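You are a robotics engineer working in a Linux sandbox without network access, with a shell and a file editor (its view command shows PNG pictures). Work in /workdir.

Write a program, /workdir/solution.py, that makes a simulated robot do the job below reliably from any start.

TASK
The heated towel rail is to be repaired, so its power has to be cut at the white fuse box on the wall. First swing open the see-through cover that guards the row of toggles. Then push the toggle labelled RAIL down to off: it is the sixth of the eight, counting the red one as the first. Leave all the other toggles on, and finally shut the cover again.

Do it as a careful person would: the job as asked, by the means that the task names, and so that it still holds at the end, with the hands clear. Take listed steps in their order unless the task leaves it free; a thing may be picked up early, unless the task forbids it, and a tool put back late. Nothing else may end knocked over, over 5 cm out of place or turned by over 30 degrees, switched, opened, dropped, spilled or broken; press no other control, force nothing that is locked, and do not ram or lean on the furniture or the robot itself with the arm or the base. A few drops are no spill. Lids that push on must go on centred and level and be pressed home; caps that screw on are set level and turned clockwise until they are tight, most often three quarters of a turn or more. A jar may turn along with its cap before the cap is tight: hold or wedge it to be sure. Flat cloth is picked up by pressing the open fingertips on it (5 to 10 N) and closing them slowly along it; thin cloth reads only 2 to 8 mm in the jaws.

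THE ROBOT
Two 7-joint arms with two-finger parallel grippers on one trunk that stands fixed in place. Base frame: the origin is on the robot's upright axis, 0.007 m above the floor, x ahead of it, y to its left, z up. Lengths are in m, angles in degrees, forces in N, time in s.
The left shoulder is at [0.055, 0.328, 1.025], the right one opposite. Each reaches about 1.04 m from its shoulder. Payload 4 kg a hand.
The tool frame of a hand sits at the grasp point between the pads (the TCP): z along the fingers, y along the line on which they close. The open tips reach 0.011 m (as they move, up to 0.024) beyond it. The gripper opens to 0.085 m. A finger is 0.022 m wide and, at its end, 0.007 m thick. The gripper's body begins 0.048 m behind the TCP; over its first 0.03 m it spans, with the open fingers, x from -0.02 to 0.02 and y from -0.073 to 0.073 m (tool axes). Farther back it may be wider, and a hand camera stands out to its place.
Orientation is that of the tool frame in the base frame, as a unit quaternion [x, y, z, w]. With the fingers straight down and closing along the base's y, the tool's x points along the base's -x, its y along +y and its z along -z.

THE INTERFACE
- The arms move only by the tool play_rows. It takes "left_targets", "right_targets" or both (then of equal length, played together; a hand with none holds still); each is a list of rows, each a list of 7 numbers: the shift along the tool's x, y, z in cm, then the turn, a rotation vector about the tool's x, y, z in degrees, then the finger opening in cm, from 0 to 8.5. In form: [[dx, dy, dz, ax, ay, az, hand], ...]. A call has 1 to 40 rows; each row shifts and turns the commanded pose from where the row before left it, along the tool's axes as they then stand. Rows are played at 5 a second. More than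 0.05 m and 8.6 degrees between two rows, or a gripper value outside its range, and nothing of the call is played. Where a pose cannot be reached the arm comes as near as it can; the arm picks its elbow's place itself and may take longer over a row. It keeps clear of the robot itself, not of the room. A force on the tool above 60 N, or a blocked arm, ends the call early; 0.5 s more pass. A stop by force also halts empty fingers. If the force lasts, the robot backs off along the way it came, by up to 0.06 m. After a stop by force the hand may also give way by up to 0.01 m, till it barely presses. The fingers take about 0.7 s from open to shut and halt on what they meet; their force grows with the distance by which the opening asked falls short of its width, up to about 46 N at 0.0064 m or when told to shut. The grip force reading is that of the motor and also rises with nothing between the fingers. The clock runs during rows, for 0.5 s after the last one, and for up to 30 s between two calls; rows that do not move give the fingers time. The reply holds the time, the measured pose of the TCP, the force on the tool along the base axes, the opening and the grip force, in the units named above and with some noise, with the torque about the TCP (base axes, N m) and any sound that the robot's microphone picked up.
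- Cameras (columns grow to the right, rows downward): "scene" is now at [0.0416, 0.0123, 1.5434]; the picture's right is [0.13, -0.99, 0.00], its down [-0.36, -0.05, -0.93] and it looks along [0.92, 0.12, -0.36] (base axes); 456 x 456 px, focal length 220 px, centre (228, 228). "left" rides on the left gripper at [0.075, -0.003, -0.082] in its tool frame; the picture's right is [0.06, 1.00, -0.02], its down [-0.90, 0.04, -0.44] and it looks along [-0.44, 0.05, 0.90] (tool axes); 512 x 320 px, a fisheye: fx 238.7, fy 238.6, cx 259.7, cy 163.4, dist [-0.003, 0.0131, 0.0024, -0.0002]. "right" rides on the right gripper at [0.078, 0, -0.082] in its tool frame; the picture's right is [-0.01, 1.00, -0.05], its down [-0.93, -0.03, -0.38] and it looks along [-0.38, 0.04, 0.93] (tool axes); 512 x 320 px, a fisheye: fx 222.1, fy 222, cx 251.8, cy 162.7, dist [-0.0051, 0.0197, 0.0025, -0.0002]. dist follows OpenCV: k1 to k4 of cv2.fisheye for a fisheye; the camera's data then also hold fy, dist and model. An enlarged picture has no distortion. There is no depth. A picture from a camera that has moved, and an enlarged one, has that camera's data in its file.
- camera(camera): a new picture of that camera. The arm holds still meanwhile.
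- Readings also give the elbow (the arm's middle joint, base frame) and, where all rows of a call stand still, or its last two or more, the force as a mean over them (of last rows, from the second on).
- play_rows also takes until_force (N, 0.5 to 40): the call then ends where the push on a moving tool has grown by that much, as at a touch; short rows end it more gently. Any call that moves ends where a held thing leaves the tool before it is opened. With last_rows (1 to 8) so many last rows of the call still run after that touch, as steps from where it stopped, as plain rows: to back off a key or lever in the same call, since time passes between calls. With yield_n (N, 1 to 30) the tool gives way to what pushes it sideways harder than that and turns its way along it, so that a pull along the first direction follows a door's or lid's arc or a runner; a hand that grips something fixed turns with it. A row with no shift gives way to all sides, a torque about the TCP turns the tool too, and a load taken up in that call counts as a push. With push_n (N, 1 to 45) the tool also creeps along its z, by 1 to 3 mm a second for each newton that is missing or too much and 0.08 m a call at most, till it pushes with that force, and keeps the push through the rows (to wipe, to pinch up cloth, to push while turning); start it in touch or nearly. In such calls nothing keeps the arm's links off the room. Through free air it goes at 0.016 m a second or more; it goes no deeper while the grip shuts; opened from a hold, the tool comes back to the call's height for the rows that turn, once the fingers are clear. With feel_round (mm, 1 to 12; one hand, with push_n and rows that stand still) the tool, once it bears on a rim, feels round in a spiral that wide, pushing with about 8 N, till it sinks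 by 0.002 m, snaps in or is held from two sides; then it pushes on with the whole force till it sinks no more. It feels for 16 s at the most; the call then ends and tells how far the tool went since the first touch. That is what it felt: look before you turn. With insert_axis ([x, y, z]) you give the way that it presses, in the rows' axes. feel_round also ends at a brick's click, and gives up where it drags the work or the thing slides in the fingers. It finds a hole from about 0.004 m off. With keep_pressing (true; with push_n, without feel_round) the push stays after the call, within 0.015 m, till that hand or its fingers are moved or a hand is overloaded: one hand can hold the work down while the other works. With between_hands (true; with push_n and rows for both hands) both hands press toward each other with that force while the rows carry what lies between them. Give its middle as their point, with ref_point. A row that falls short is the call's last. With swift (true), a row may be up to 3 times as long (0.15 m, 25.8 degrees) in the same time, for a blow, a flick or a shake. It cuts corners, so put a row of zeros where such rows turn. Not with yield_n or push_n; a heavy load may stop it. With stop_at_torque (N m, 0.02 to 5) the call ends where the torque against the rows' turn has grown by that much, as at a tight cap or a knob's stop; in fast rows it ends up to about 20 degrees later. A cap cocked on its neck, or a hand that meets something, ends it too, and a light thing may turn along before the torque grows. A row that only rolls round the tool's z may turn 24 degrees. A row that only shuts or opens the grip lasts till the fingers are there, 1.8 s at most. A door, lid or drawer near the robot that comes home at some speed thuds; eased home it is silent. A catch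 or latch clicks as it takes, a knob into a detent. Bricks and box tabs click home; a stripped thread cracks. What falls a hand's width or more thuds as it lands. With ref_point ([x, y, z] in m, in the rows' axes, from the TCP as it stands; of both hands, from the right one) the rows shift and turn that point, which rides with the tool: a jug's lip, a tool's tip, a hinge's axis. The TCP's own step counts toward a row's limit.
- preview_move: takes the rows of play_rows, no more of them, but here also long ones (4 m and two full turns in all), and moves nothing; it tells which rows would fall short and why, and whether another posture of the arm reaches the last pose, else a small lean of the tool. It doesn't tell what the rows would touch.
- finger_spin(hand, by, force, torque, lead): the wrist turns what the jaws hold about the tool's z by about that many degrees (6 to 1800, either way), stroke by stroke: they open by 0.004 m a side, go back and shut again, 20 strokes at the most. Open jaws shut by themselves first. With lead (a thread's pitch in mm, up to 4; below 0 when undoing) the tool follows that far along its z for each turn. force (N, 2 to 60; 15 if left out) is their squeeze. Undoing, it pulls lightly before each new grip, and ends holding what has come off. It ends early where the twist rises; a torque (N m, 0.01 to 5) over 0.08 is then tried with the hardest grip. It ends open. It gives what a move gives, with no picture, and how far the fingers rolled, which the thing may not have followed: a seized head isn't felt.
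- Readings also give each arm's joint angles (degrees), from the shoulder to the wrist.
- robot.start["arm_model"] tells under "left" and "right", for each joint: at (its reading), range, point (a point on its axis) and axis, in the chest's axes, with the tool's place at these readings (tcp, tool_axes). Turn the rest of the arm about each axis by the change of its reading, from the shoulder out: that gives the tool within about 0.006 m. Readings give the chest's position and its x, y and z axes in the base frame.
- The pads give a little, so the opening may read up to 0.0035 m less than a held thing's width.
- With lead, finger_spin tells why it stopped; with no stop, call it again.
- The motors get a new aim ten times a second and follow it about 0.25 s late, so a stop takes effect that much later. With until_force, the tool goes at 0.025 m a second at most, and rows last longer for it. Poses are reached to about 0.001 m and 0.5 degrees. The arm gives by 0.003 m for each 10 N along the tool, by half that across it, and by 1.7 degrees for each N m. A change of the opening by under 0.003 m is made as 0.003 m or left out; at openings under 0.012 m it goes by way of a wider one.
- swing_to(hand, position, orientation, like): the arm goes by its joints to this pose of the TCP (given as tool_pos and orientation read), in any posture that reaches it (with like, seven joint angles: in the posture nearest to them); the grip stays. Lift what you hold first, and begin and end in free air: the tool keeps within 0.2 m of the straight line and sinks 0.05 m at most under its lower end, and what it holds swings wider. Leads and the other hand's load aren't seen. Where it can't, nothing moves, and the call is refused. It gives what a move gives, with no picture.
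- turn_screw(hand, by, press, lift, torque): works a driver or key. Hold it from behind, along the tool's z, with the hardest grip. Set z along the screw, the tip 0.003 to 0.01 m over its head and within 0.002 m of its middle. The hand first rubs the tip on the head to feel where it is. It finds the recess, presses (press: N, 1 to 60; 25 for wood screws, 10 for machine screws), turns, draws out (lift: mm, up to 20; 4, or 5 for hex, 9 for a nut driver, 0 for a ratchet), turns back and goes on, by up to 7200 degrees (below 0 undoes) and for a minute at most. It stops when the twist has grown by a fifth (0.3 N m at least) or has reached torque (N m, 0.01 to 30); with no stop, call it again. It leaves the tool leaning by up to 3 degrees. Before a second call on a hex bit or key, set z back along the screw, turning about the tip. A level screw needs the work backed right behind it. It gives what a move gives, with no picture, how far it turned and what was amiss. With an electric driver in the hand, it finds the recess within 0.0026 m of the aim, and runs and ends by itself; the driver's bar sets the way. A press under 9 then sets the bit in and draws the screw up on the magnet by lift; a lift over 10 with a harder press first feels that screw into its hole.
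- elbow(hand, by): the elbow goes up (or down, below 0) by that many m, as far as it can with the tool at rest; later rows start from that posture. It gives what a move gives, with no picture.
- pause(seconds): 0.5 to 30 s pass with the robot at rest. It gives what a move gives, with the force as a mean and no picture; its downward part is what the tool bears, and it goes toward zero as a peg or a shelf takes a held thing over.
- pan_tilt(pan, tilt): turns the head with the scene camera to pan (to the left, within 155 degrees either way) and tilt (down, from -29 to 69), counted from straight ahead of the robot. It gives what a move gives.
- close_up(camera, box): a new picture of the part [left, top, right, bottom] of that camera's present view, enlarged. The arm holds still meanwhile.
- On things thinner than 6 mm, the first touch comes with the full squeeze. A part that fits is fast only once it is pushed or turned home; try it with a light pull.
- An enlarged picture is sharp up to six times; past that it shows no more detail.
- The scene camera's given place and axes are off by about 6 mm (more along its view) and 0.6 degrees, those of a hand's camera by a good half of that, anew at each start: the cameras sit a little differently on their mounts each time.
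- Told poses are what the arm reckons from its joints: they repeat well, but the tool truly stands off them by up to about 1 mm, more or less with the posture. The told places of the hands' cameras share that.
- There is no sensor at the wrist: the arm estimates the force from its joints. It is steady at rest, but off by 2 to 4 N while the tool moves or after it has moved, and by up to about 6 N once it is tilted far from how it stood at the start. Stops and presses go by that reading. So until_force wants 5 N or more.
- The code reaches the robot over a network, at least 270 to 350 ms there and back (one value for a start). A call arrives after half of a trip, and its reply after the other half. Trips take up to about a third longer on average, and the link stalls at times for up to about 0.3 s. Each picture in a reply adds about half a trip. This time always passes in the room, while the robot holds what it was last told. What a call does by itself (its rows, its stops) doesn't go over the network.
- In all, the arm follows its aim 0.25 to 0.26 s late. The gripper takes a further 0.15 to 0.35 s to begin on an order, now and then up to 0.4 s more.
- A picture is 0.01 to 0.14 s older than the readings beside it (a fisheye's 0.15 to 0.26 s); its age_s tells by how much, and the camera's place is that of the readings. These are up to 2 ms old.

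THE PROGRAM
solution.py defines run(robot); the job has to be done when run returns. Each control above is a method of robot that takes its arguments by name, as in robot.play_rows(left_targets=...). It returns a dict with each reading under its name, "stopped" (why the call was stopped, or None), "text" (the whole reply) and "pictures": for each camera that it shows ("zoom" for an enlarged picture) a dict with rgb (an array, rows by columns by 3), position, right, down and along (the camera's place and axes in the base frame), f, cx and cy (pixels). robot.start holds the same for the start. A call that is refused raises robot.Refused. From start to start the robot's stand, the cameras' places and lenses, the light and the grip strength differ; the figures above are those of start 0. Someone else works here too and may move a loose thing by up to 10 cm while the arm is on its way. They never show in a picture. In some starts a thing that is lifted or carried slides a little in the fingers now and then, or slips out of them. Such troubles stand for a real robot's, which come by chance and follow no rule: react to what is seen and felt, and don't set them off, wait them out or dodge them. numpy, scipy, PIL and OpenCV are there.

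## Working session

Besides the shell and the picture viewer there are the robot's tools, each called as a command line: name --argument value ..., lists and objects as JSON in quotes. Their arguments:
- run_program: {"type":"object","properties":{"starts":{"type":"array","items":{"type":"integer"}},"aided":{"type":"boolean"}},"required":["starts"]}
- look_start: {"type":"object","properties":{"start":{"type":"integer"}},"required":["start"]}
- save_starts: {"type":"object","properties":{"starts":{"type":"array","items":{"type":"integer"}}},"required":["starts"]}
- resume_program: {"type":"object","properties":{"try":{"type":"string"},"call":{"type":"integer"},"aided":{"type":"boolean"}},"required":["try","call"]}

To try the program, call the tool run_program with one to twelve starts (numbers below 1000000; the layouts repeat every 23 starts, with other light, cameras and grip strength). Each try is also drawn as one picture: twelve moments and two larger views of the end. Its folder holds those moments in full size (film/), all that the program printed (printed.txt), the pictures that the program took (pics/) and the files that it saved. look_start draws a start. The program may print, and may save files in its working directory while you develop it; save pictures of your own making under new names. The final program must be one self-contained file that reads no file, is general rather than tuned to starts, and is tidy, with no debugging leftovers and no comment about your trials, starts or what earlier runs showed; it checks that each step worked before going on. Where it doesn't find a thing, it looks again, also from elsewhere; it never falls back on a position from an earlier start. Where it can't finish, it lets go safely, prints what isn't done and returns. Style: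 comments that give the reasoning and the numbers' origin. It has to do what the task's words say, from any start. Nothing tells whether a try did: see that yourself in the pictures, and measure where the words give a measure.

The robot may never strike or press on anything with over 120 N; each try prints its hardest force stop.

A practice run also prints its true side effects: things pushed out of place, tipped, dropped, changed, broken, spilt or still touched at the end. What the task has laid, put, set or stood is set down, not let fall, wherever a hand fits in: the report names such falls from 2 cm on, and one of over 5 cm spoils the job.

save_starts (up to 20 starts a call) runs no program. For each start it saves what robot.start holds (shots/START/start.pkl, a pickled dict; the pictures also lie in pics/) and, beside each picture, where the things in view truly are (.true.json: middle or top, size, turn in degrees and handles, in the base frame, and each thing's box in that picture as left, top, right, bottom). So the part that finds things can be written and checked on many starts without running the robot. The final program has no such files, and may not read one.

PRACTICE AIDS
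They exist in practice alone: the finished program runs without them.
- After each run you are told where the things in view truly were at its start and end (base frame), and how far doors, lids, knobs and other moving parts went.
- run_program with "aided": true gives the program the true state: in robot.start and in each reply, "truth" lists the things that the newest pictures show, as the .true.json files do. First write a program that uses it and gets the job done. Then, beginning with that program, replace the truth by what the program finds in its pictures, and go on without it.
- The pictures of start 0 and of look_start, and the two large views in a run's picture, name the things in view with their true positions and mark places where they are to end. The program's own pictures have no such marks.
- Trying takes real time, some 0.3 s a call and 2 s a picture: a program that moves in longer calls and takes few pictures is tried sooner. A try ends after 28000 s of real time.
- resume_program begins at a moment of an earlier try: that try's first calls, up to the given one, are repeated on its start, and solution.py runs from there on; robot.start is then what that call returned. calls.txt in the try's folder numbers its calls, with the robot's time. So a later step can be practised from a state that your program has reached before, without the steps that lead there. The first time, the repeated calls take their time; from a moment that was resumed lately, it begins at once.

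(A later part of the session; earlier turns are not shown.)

```bash
cd /workdir && cp main.py solution.py && wc solution.py && cat solution.py
```

```text
 1043  6869 55183 solution.py
"""Cut the towel rail's power: open the fuse box's cover, push toggle six down, shut the cover.

The box is found by its row of eight dark slots, the first with a red toggle and the second with
a blue one. Only its proportions are taken as known. Its place, heading and size, and the way the
cameras sit on their mounts, are fitted to the slots' edges in pictures from the head and hands.

The cover's handle is an upright fin. It is pinched by its top and bottom, so that it can pivot
between the pads: no arm here could turn with the cover all the way. The box hangs at the edge of
the arms' reach, so each stroke goes to the arm that reaches it, with a hand-over where needed.
"""
import contextlib
import copy

import cv2
import numpy as np
from scipy import ndimage
from scipy.optimize import least_squares
from scipy.spatial.transform import Rotation

# The box's proportions, triangulated from pictures, in mm at scale 1. Axes: u to the right along
# the wall, n out of it, z up; the origin lies on the hinge, level with the handle's middle.
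SLOT_U = 43.3 + 48.0 * np.arange(8)
RAIL = 5                                    # the sixth toggle, the red one being the first
FACE_N = -20.5                              # the breakers' faces, in which the slots lie
SLOT_HALF, SLOT_TOP, SLOT_BOTTOM = 11.0, -2.8, -32.8
TOGGLE_TIP_N, TOGGLE_HALF_WIDTH, TOGGLE_HALF_HEIGHT = -10.0, 9.0, 5.0
ON_Z, OFF_Z = -10.8, -24.8                  # a toggle's middle at the two ends of its slide
FIN = ((401, 2, -20), (411, 26, 20), 3.0)   # opposite corners and edge radius; turns with the cover
TRAY = ((2, -26, -82), (418, 2, 82), 3.0)   # the see-through cover itself
FIN_MIDDLE = np.mean(FIN[:2], axis=0)
FURNITURE_U, FURNITURE_N = 920.0, 230.0     # the boiler to the box's right: its near side and its front
SMALLEST_SCALE = 0.9                        # sizes vary by 8 percent; the smallest box is the nearest

# The task's figures for how far the told camera poses are off (mm along the picture's right, down
# and along, then degrees about them): by the mount, and anew in each posture of an arm.
MOUNT_SIGMA = {"scene": np.array([6, 6, 10, 0.6, 0.6, 0.6]),
               "left": np.array([3.5, 3.5, 5, 0.35, 0.35, 0.35]),
               "right": np.array([3.5, 3.5, 5, 0.35, 0.35, 0.35])}
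POSTURE_SIGMA = np.array([0.4, 0.4, 0.4, 0.05, 0.05, 0.05])

# The hand, in m and tool axes. It works level, closing up and down, its camera to the left (+x).
HANDS = ("left", "right")
# The pads press hardest at their tips, so that is where a pinched thing pivots: held deeper, the fin
# would roll out sideways. Off centre, the fingers' sides clear the cover's edge.
PINCH = np.array([-0.005, 0.0, 0.019])
# The spot of the fin (box axes) that is put there. As it pivots the fin creeps a few mm across the pads:
# in opening that brings the cover's edge up to the fingers, in shutting the fin out to their side.
OPENING_SPOT, SHUTTING_SPOT = (404.0, 17.0, 0.0), (406.0, 15.0, 0.0)
PAD_CORNER = np.array([-0.011, 0.0, 0.023])  # the corner of the nearly shut tips that is nearest the wall
FIN_JAWS, TOGGLE_JAWS, WIDE_JAWS = 0.068, 0.026, 0.085
LEAST_SLACK = 0.007                         # of the arm's full stretch: the elbow stays bent by 16 degrees
HAND_CLEARANCE = 0.12                       # in a swing: the open gripper's half width, and 45 mm to spare
ELBOW_CLEARANCE = 0.1                       # the arm's half thickness, and 45 mm to spare
NECK_CLEARANCE = 0.15                       # off the robot's upright axis
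MAX_STRAIN = 20.0                           # a joint at its end costs 30: no mere look is worth that

# From the arm model: at zero an arm stands upright, its joints turning about z and y by turns.
JOINT_SENSE = {"left": (-1, 1, 1, 1, 1, 1, 1), "right": (1, 1, -1, 1, -1, 1, -1)}
TOOL_AT_ZERO = Rotation.from_euler("z", 180, degrees=True)

# Angles in degrees. A heading is the fingers' direction, from square to the wall toward the hinge.
MAX_HEADING = 50.0      # beyond it the gripper's body nears whatever hangs beside the box
MAX_LEAN = 108.0        # heading + cover angle; at about 115 the fingers' sides meet the cover's edge
WIDE_OPEN = 95.0        # past a right angle, yet well short of the hinge's stop
OPEN_ENOUGH = 75.0      # from here on a hand and its camera pass the cover on their way to the toggle
NEARLY_SHUT = 2.5       # the last 18 mm, round the catch, go slowly
SHUT_WITHIN = 0.8       # 6 mm at the handle: more than the errors of sight and feel, less than the catch

# Of the cover's outline, clutter such as the breakers' rims accounts for up to a half.
FAIR_MATCH, SURE_MATCH = 0.5, 0.58

UP = np.array([0.0, 0.0, 1.0])


class Trouble(Exception):
    """A step could not be done."""


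# ---------------------------------------------------------------------------------- geometry

def unit(v):
    return v / np.maximum(np.linalg.norm(v, axis=-1, keepdims=True), 1e-12)


def level(yaw):
    """Level unit vector(s) at that bearing."""
    a = np.radians(yaw)
    return np.stack([np.cos(a), np.sin(a), np.zeros_like(a)], axis=-1)


def bearing(v):
    return float(np.degrees(np.arctan2(v[1], v[0])))


def wall_axes(yaw):
    """Rows u, n, z for a wall (or several) that is faced squarely at that bearing."""
    right = level(yaw - 90.0)
    return np.stack([right, -level(yaw), np.broadcast_to(UP, right.shape)], axis=-2)


def tool_orientation(yaw, pitch=0.0, roll=0.0):
    """Fingers at that bearing and elevation; unrolled, the camera is on their left."""
    z = level(yaw) * np.cos(np.radians(pitch)) + UP * np.sin(np.radians(pitch))
    x = level(yaw + 90.0)
    return (Rotation.from_matrix(np.column_stack([x, np.cross(z, x), z]))
            * Rotation.from_euler("z", roll, degrees=True))


class Box:
    """Where the fuse box hangs and how large it is."""

    def __init__(self, hinge, yaw, scale):
        self.hinge, self.yaw, self.scale = np.asarray(hinge, float), float(yaw), float(scale)
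        self.out = -level(self.yaw)
        self.mm = self.scale / 1000.0

    def point(self, local, angle=0.0):
        """Base-frame place of model points; of the cover's, when it is open by that angle."""
        return self.hinge + self.mm * np.asarray(local, float) @ wall_axes(self.yaw - angle)

    def local(self, point, angle=0.0):
        return (point - self.hinge) @ wall_axes(self.yaw - angle).T / self.mm


# ------------------------------------------------------------------------------------ seeing

class View:
    """A picture with its camera."""

    def __init__(self, camera, picture):
        self.camera = camera
        self.position = np.array(picture["position"], float)
        self.axes = np.column_stack([picture["right"], picture["down"], picture["along"]])
        self.f, self.dist = picture["f"], picture.get("dist")
        self.centre = np.array([picture["cx"], picture["cy"]]) - 0.5    # as an array index
        self.size = np.array(picture["rgb"].shape[1::-1])
        # In logarithms a contrast is the same in any light and under any colour cast.
        self.colour = cv2.GaussianBlur(np.log(picture["rgb"].astype(np.float32) + 10), (0, 0), 0.8)
        self.shade = self.colour.mean(axis=2)
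        # Edges are placed in plain grey: the logarithm would draw them toward their dark side.
        self.grey = cv2.GaussianBlur(picture["rgb"].astype(np.float32).mean(axis=2), (0, 0), 0.7)

    def moved(self, by):
        """The same picture, its camera shifted (mm) and turned (degrees) in its own axes."""
        view = copy.copy(self)
        view.position = self.position + self.axes @ by[:3] / 1000.0
        view.axes = self.axes @ cv2.Rodrigues(np.radians(by[3:]))[0]
        return view

    def project(self, points):
        p = (points - self.position) @ self.axes
        xy = p[..., :2] / np.maximum(p[..., 2:], 1e-3)
        if self.dist is not None:
            theta = np.arctan(np.linalg.norm(xy, axis=-1, keepdims=True))
            xy = unit(xy) * theta * np.polyval([*self.dist[::-1], 1.0], theta ** 2)
        return self.centre + self.f * xy

    def ray(self, pixel):
        return unit(self.axes @ np.append((pixel - self.centre) / self.f, 1.0))

    def shows(self, pixels):
        return ((pixels >= 3) & (pixels <= self.size - 4)).all(axis=-1)


def sample(image, pixels, order=1):
    return ndimage.map_coordinates(image, [pixels[..., 1], pixels[..., 0]], order=order, mode="nearest")


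def row_score(view, hinges, yaws, scale):
    """For each guess at the box, 0 to 1: are the eight slots darker than the faces round them?"""
    # A slot's middle, then the face below, above and on both sides of it.
    spots = [(0, -19), (0, -41), (0, 5), (-16.5, -29), (16.5, -29)]
    probes = np.array([(u + du, FACE_N, z) for u in SLOT_U for du, z in spots]) * scale / 1000.0
    pixels = view.project(hinges[:, None] + probes @ wall_axes(yaws)).reshape(len(hinges), 8, -1, 2)
    shade = sample(view.shade, pixels)
    contrast = np.maximum(shade[..., 1:].min(axis=-1) - shade[..., 0], 0.0)
    # Behind the cover a slot is about half as bright as its face: a contrast of 0.7.
    return (np.tanh(contrast / 0.4) * view.shows(pixels).all(axis=-1)).mean(axis=1)


def find_row(view, scale):
    """Search a whole picture for the toggles: from each red spot, try all headings and distances."""
    def tint(a, b):
        ratio = view.colour[..., a] - view.colour[..., b]
        return ratio - cv2.blur(ratio, (61, 61))

    red, blue = tint(0, 1), cv2.dilate(tint(2, 0), np.ones((5, 5)))
    labels, count = ndimage.label(red > 0.18)       # half of what the red toggle shows through the cover
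    strength = ndimage.maximum(red, labels, np.arange(1, count + 1)) if count else []
    # These steps move the row's far end by less than a quarter of a slot.
    slants, distances = (g.ravel() for g in np.meshgrid(np.arange(-74.0, 75.0, 2.0),
                                                        np.geomspace(0.2, 1.7, 180)))
    toggle_n = (FACE_N + TOGGLE_TIP_N) / 2
    first = np.array([SLOT_U[0], toggle_n, ON_Z]) * scale / 1000.0
    found, best = None, 0.5
    for label in np.argsort(strength)[::-1][:15] + 1:
        ray = view.ray(np.array(ndimage.center_of_mass(red, labels, label))[::-1])
        yaws = bearing(ray) + slants
        hinges = view.position + distances[:, None] * ray - first @ wall_axes(yaws)
        scores = row_score(view, hinges, yaws, scale)
        box = Box(hinges[scores.argmax()], yaws[scores.argmax()], scale)
        second = view.project(box.point([(SLOT_U[1], toggle_n, ON_Z)]))
        if scores.max() > best and sample(blue, second)[0] > 0.15:
            found, best = box, scores.max()
    return found


def snap_to_row(view, box):
    """Slide a nearly right box along the wall onto the slots, by less than half their pitch."""
    steps = np.arange(-20.0, 21.0, 2.0)
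    hinges = box.point([(u, 0.0, z) for u in steps for z in steps])
    scores = row_score(view, hinges, np.full(len(hinges), box.yaw), box.scale)
    return Box(hinges[scores >= 0.9 * scores.max()].mean(axis=0), box.yaw, box.scale)


class SlotEdges:
    """Points on the slots' rims, each with the dark-to-light step that one picture shows near it."""

    def __init__(self, view, box, within):
        rim = [(du, SLOT_BOTTOM, 0, -1) for du in (-7, 0, 7)]
        rim += [(side * SLOT_HALF, z, side, 0) for side in (-1, 1) for z in (-30, -27, -24)]
        if box.local(view.position)[2] > ON_Z:      # from below, the toggles hide the top rims
            rim += [(du, SLOT_TOP, 0, 1) for du in (-7, 0, 7)]
        points = np.array([(u + du, FACE_N, z) for u in SLOT_U for du, z, _, _ in rim])
        outward = np.array([(du, 0, dz) for _, _, du, dz in rim] * len(SLOT_U))
        pixels = view.project(box.point(points))
        along = unit(view.project(box.point(points + outward[:, ::-1])) - pixels)
        across = view.project(box.point(points + outward)) - pixels
        across -= along * (across * along).sum(axis=1, keepdims=True)
        normals = unit(across)
        reach = np.maximum(within * np.linalg.norm(across, axis=1), 1.5)
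        line = pixels[:, None] + normals[:, None] * np.outer(reach, np.linspace(-1, 1, 61))[..., None]
        light, dark = (sum(sample(view.grey, line + (side * normals + k * along)[:, None], order=3)
                           for k in (-1, 0, 1)) / 3 for side in (0.7, -0.7))
        step = light - dark
        peak = step.argmax(axis=1)
        good = view.shows(pixels) & (step.max(axis=1) > 5.0) & (peak > 0) & (peak < 60)   # 5: over the grain
        self.tried = len(points)
        self.points, self.normals = points[good], normals[good]
        self.pixels = line[np.arange(len(peak)), peak][good]

    def misses(self, view, box):
        """How far the model's rims lie from the steps, in pixels."""
        return ((view.project(box.point(self.points)) - self.pixels) * self.normals).sum(axis=1)

    def residuals(self, view, box, sigma=0.5):
        """The misses under a Cauchy loss: glare, the fin and the fingers make false steps."""
        r = self.misses(view, box) / sigma
        return np.sign(r) * np.sqrt(np.log1p(r * r))


def trace_slots(view, box):
    """The slots' edges in one picture, closing in from a rough box; None if they aren't there."""
    freedom = np.array([50.0, 50.0, 50.0, 3.0, 3.0, 3.0])      # as rough as find_row may be
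    x = np.zeros(6)
    for within, sigma in ((8.0, 1.5), (4.0, 0.7), (2.5, 0.5)):
        edges = SlotEdges(view.moved(x * freedom), box, within)
        x = least_squares(lambda y: np.append(edges.residuals(view.moved(y * freedom), box, sigma), y),
                          x, max_nfev=40).x
    fits = np.abs(edges.misses(view.moved(x * freedom), box)) < 0.8
    edges.points, edges.normals, edges.pixels = edges.points[fits], edges.normals[fits], edges.pixels[fits]
    return edges if fits.sum() >= 0.45 * edges.tried else None


def adjust(box, traced):
    """Fit the box and the cameras' mounts to all (view, edges). Also gives the worst view's miss."""
    cameras = list(MOUNT_SIGMA)
    # The box is left nearly free. One picture can't tell its size, so it keeps the one given.
    sigma = np.concatenate([[0.5, 0.5, 0.5, 30.0, 0.3 if len(traced) > 1 else 1e-6],
                            *MOUNT_SIGMA.values(), np.tile(POSTURE_SIGMA, len(traced))])

    def unpack(x):
        y = x * sigma
        offsets = y[5:].reshape(-1, 6)
        fitted = Box(box.hinge + y[:3], box.yaw + y[3], box.scale + y[4])
        mounts = dict(zip(cameras, offsets))
        misses = [edges.misses(view.moved(mounts[view.camera] + posture), fitted)
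                  for (view, edges), posture in zip(traced, offsets[len(cameras):])]
        return fitted, mounts, misses

    x = least_squares(lambda y: np.concatenate([*(m / 0.5 for m in unpack(y)[2]), y]),
                      np.zeros(len(sigma)), method="lm").x
    fitted, mounts, misses = unpack(x)
    return fitted, mounts, max(np.sqrt(np.mean(m ** 2)) for m in misses)
< truncated lines 287-762 >
...     u, n, z = self.box.local(arm.pose[0])
        # The camera's bracket sweeps 0.14 m; only the wall within 0.45 m of the box is taken to be flat.
        return self.box.point((min(u, 720.0), max(n, 240.0), min(z, -350.0)))

    def handy_heading(self, arm, point):
        """A heading that keeps the wrist bent, and away from its camera: there its joints have room."""
        return min(bearing(point - arm.links.shoulder) - self.box.yaw - 22.0, 20.0)

    # Finding the box

    def locate(self):
        self.sight.search()
        self.angle = self.see_cover(-1.0, 25.0)     # most likely shut or ajar
        self.survey(self.scout())
        for arm in self.arms:
            reached = [a for a in np.arange(0.0, WIDE_OPEN + 0.5) if self.reaches_fin(arm, a)]
            if reached:
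                self.spans[arm] = min(reached), max(reached)
        if not any(low == 0.0 for low, _ in self.spans.values()):
            raise Trouble("the cover's handle is out of reach")
        # Each hand that will be needed looks now, while the cover leaves it room.
        self.survey(min(self.spans, key=lambda arm: (self.short_of(arm, 0.0), arm.rest is None)))
        self.survey(self.toggle_arm())

    def scout(self):
        """The arm on the hinge's side, which will be needed in any case."""
        open_fin = self.box.point(FIN_MIDDLE, WIDE_OPEN)
        return min(self.arms, key=lambda arm: np.linalg.norm(open_fin - arm.links.shoulder))

    def see_cover(self, low, high):
        """The cover's angle as the head sees it; failing that, as a hand does from beyond its sweep."""
        angle = self.sight.find_cover("scene", low, high)
        if angle is None:
            arm = self.scout()
            arm.make_ready(self.resting_place(arm))
            for swing in (0, -10):
                if angle is None and arm.travel(self.viewpoint(arm, swing, 0, TRAY[1][0]), most=MAX_STRAIN):
                    self.sight.measure(arm.hand)
                    angle = self.sight.find_cover(arm.hand, low, high)
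            arm.withdraw()
        if angle is None:
            raise Trouble("the cover's handle was not seen")
        return angle

    def viewpoint(self, arm, swing, roll, jut):
        """A pose from which the hand's camera looks at the row, clear of a cover that juts out so far."""
        middle = self.box.point((SLOT_U.mean(), FACE_N, ON_Z))
        heading = np.clip(bearing(middle - arm.links.shoulder) - self.box.yaw - 10.0, 5.0, 46.0) + swing
        # 0.14 m before the cover's edge leaves room for the fin and the open fingers.
        clearance = max(0.2, jut * self.box.mm + 0.14)
        options = []
        for pitch in range(-20, 26, 5):
            facing = tool_orientation(self.box.yaw + heading, pitch, roll)
            position, gaze = middle - facing.apply(arm.eye), facing.apply(arm.gaze)
            nearest = (clearance - self.off_wall(position)) / -(gaze @ self.box.out)
            # Looking up gains reach, but bends the wrist backward; from farther off there is less to see.
            options += [((position - (nearest + back) * gaze, facing), ((pitch + 8) / 15) ** 2 + (back / 0.06) ** 2)
                        for back in np.arange(0.0, 0.25, 0.02)]
        return arm.links.easiest(options, 0.04)[0]

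    def survey(self, arm):
        """Look at the row with a hand turned three ways: that tells its camera's mount from the box's place."""
        if self.sight.count(arm.hand) >= 3:
            return
        arm.make_ready(self.resting_place(arm))
        jut = TRAY[1][0] * np.sin(np.radians(self.angle)) if self.angle < OPEN_ENOUGH else 0.0
        for swing, roll in ((0, 0), (-12, 35), (3, -35), (20, 40), (20, 0), (0, 55), (-12, -25), (10, 20)):
            if arm.travel(self.viewpoint(arm, swing, roll, jut), most=MAX_STRAIN):
                self.sight.measure(arm.hand)
            if self.sight.count(arm.hand) >= 4:
                break
        arm.withdraw()
        if self.sight.count(arm.hand) < 3:
            raise Trouble(f"the {arm.hand} hand's camera did not make out the toggles")

    # The cover

    def fin_pose(self, arm, angle, offset=0.0):
        """The pose that pinches the fin at that angle of the cover, or stands off it."""
        point = self.box.point(self.spot, angle) + offset
        options = []
        handy = self.handy_heading(arm, point)
        # Toward the hinge it may lean by 5 degrees only, or the fingertips' corner would meet the cover.
        steepest = MAX_HEADING if np.linalg.norm(offset) > 0.02 else min(MAX_HEADING, MAX_LEAN - angle)
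        for heading in np.arange(steepest, max(-5.5 - angle, -25.0), -1.0):
            facing = tool_orientation(self.box.yaw + heading)
            # Leaning more than 80 degrees brings the fingers near the cover's edge: only reach is worth that.
            options.append(((point - facing.apply(PINCH), facing),
                            ((heading - handy) / 25.0) ** 2 + shortfall(80.0, heading + angle, 40.0)))
        return arm.links.easiest(options, fin_slack(angle))[0]

    def reaches_fin(self, arm, angle):
        return arm.links.slack(self.fin_pose(arm, angle)) >= fin_slack(angle)

    def way_to_fin(self, arm, angle):
        """Poses from 0.15 m off to the fin: along the fingers, but never from behind the cover's plane."""
        _, facing = self.fin_pose(arm, angle)
        yaw = min(bearing(facing.apply(UP)), self.box.yaw - angle + 80.0)
        return [self.fin_pose(arm, angle, -gap * level(yaw)) for gap in (0.15, 0.06, 0.03, 0.0)]

    def holds_fin(self, arm):
        # The pads give by up to 3.5 mm.
        return abs(arm.width - (FIN[1][2] - FIN[0][2]) * self.box.mm) < 0.005

    def felt_angle(self, arm):
        return bearing(self.box.local(arm.place_of(PINCH))) - bearing(self.spot)

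    def take_fin(self, arm, end):
        """Go up to the fin, check its place from there and pinch it; True if it is held."""
        way = self.way_to_fin(arm, self.angle)
        arc = [self.fin_pose(arm, a) for a in np.linspace(self.angle, end, int(abs(end - self.angle) / 8.0) + 2)]
        if not arm.travel(way[0], way[1:2] + arc + self.way_to_fin(arm, end)[1::-1]):
            return False
        arm.jaws, arm.way_back = FIN_JAWS, way[:1]
        arm.follow(way[1:2])
        # The hand's camera tells the angle only where the fin's path runs across its view.
        if bearing(way[1][1].apply(UP)) - self.box.yaw + self.angle > 55.0:
            score, angle = self.sight.match_cover(arm.hand, self.angle - 4.0, self.angle + 4.0)
            if score > FAIR_MATCH:
                self.angle = angle
                way = self.way_to_fin(arm, self.angle)
        arm.way_back = way[2::-1]
        if not arm.creep(way[2:]):
            return False
        arm.set_jaws(0.0)
        return self.holds_fin(arm)

    def lead(self, arm, end):
        """Lead the held fin along its arc; True if it is still held."""
        angle, wider = self.angle, 0.0
        checks = [a for a in (NEARLY_SHUT, 28.0, 54.0, 80.0) if min(angle, end) < a < max(angle, end)]
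        for stop in sorted(checks, reverse=bool(end < angle)) + [end]:
            # Ease it out of the catch, and go slowly where the arm nears its full stretch.
            step = 0.003 if max(angle, stop) <= NEARLY_SHUT else 0.01 if max(angle, stop) > 80.0 else 0.025
            angles = np.linspace(angle, stop, int(abs(stop - angle) / 2.5) + 2)[1:]
            outward = level(self.box.yaw - angles - 90.0)
            poses = [self.fin_pose(arm, a, wider * r) for a, r in zip(angles, outward)]
            if arm.follow(poses, step, loaded=True):
                # The fin may creep between the pads; what the arm gives way tells the arc's true radius.
                wider = np.clip(wider + (arm.pose[0] - poses[-1][0]) @ outward[-1], -0.015, 0.015)
            if not self.holds_fin(arm) or abs(self.felt_angle(arm) - stop) > 8.0:
                return False
            angle = stop
        return True

    def swing(self, arm, end):
        """Take the held cover to that angle, pressing it home if it is to be shut; True if still held."""
        held = self.lead(arm, max(end, NEARLY_SHUT))
        if held and end == 0.0:
            for force in (12, 25, 40):      # no harder than the catch needs; it may need 36 N
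                arm.push(-self.box.out, force, 0.025, step=0.002)
                if "click" in arm.reading["text"]:
                    break
        if arm.aim and np.linalg.norm(arm.aim[0] - arm.pose[0]) < 0.02:
            arm.follow([arm.pose], loaded=True)     # slacken, or the arm would flick the cover as it lets go
        self.angle = self.felt_angle(arm)
        arm.way_back = self.way_to_fin(arm, self.angle)[2::-1]
        return held

    def short_of(self, arm, angle):
        return abs(np.clip(angle, *self.spans[arm]) - angle)

    def next_stroke(self, goal):
        """The arm that takes the cover nearest the goal, and the angle at which it is to let go."""
        able = [arm for arm in self.spans if self.short_of(arm, max(self.angle, 0.0)) < 1.5]
        if not able:
            raise Trouble("the cover's handle is out of reach")
        arm = min(able, key=lambda a: (self.short_of(a, goal), a.rest is None))
        if self.short_of(arm, goal) == 0.0:
            return arm, goal
        # Hand over well within what both arms reach, but early: half open, the cover points at the head.
        lows, highs = zip(*self.spans.values())
        return arm, min((max(lows) + min(highs)) / 2, max(lows) + 18.0)

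    def move_cover(self, goal, within):
        for _ in range(6):      # two strokes at most, and some to spare for a miss or a slip
            if abs(self.angle - goal) < within:
                return
            arm, end = self.next_stroke(goal)
            self.survey(arm)
            led = self.take_fin(arm, end) and self.swing(arm, end)
            arm.set_jaws(FIN_JAWS)
            arm.withdraw()
            seen = self.see_cover(self.angle - 5.0, self.angle + 5.0)
            # A cover that stands out from the wall is felt better than it is seen, unless it has moved since.
            if not led or end == 0.0 or abs(seen - self.angle) > 4.5:
                self.angle = seen

    def open_cover(self):
        self.move_cover(max(high for _, high in self.spans.values()), 5.0)
        if self.angle < OPEN_ENOUGH:
            raise Trouble(f"the cover opened by only {self.angle:.0f} degrees")

    def shut_cover(self):
        self.spot = SHUTTING_SPOT
        self.move_cover(0.0, SHUT_WITHIN)
        if self.angle >= SHUT_WITHIN:
            raise Trouble(f"the cover stays open by {self.angle:.0f} degrees")

    # The toggle

    def toggle_pose(self, arm, gap=0.002):
        """The (pose, cost) with a finger above and one below the toggle, the tips that far off the face.

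        The upper finger's flat rubber pad does the pushing: a finger's sloping back would slide off.
        """
        options, handy = [], min(self.handy_heading(arm, self.box.point((SLOT_U[RAIL], 0.0, 0.0))), 12.0)
        for heading in np.arange(2.0, MAX_HEADING + 0.5):
            # Square to the wall the tip's middle belongs over the toggle; at 45 degrees, its corner.
            aside = TOGGLE_HALF_WIDTH * (1.0 - heading / 45.0)
            corner = self.box.point((SLOT_U[RAIL] + aside, FACE_N, ON_Z)) + gap * self.box.out
            # Pointing up gains reach, but each degree takes the upper tip 0.5 mm back off the toggle.
            for pitch in range(7):
                facing = tool_orientation(self.box.yaw + heading, pitch)
                options.append(((corner - facing.apply(PAD_CORNER), facing),
                                ((heading - handy) / 25.0) ** 2 + (pitch / 2.5) ** 2))
        return arm.links.easiest(options)

    def push_toggle(self, arm, gap):
        """One go at the toggle; True if it was felt to come to a stop at the slot's lower end."""
        position, facing = self.toggle_pose(arm, gap)[0]
        back = -facing.apply(UP)
        way = [(position + distance * back, facing) for distance in (0.16, 0.035, 0.0)]
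        if not arm.travel(way[0], way[1:]):
            return False
        arm.jaws, arm.way_back = TOGGLE_JAWS, way[1::-1]
        arm.follow(way[1:2])
        if not arm.creep(way[1:]):
            return False
        # The height midway between the tips when the upper pad lies on a toggle that is off.
        lowest = self.box.point((0.0, 0.0, OFF_Z + TOGGLE_HALF_HEIGHT))[2] - arm.width / 2
        for force in (18, 29, 40):      # no harder than it needs; a switch may need 36 N
            stopped = arm.push(-UP, force, arm.place_of(PAD_CORNER)[2] - lowest, step=0.003)
            left = arm.place_of(PAD_CORNER)[2] - lowest
            if left < 0.001 or not stopped:
                break
        # Draw out level with the toggle as it now stands, so that the lower finger can't lift it.
        drop = (arm.pose[0][2] + 0.004 - position[2]) * UP
        arm.way_back = [(place + drop, facing) for place, _ in way[::-1]]
        return stopped and abs(left) < 0.004

    def toggle_arm(self):
        """The arm that gets at the toggle best; an idle one only if it does so clearly better."""
        arm = min(self.arms, key=lambda a: self.toggle_pose(a)[1] + 0.8 * (a.rest is None))
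        if arm.links.slack(self.toggle_pose(arm)[0]) < LEAST_SLACK:
            raise Trouble("the toggle is out of reach")
        return arm

    def switch_off(self):
        arm = self.toggle_arm()
        self.survey(arm)
        for gap in (0.002, 0.0005, -0.001):     # after a miss, reach deeper
            felt_off = self.push_toggle(arm, gap)
            arm.withdraw()
            seen = self.sight.toggles()
            if seen[RAIL] < 0 or (felt_off and seen[RAIL] == 0):
                if (np.delete(seen, RAIL) < 0).any():
                    print("Another toggle looks to be off as well.")
                return
        raise Trouble("the RAIL toggle did not go down")

    def let_go(self):
        """Release the fin, if it is held, and take both hands clear."""
        for arm in self.arms:
            if arm.jaws == 0.0:
                arm.set_jaws(FIN_JAWS)
                self.angle = self.felt_angle(arm)
                arm.way_back = self.way_to_fin(arm, self.angle)[2::-1]
            arm.withdraw()


def run(robot):
    job = Job(robot)
    stages = [("find the fuse box", job.locate), ("open the cover", job.open_cover),
              ("switch RAIL off", job.switch_off), ("shut the cover", job.shut_cover)]
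    for k, (_, stage) in enumerate(stages):
        try:
            stage()
        except (Trouble, robot.Refused) as trouble:
            print(f"Stopped: {trouble}. Not done: {', '.join(name for name, _ in stages[k:])}.")
            with contextlib.suppress(Trouble, robot.Refused):
                job.let_go()
            return
    print("Done: RAIL is off and the cover is shut.")
```

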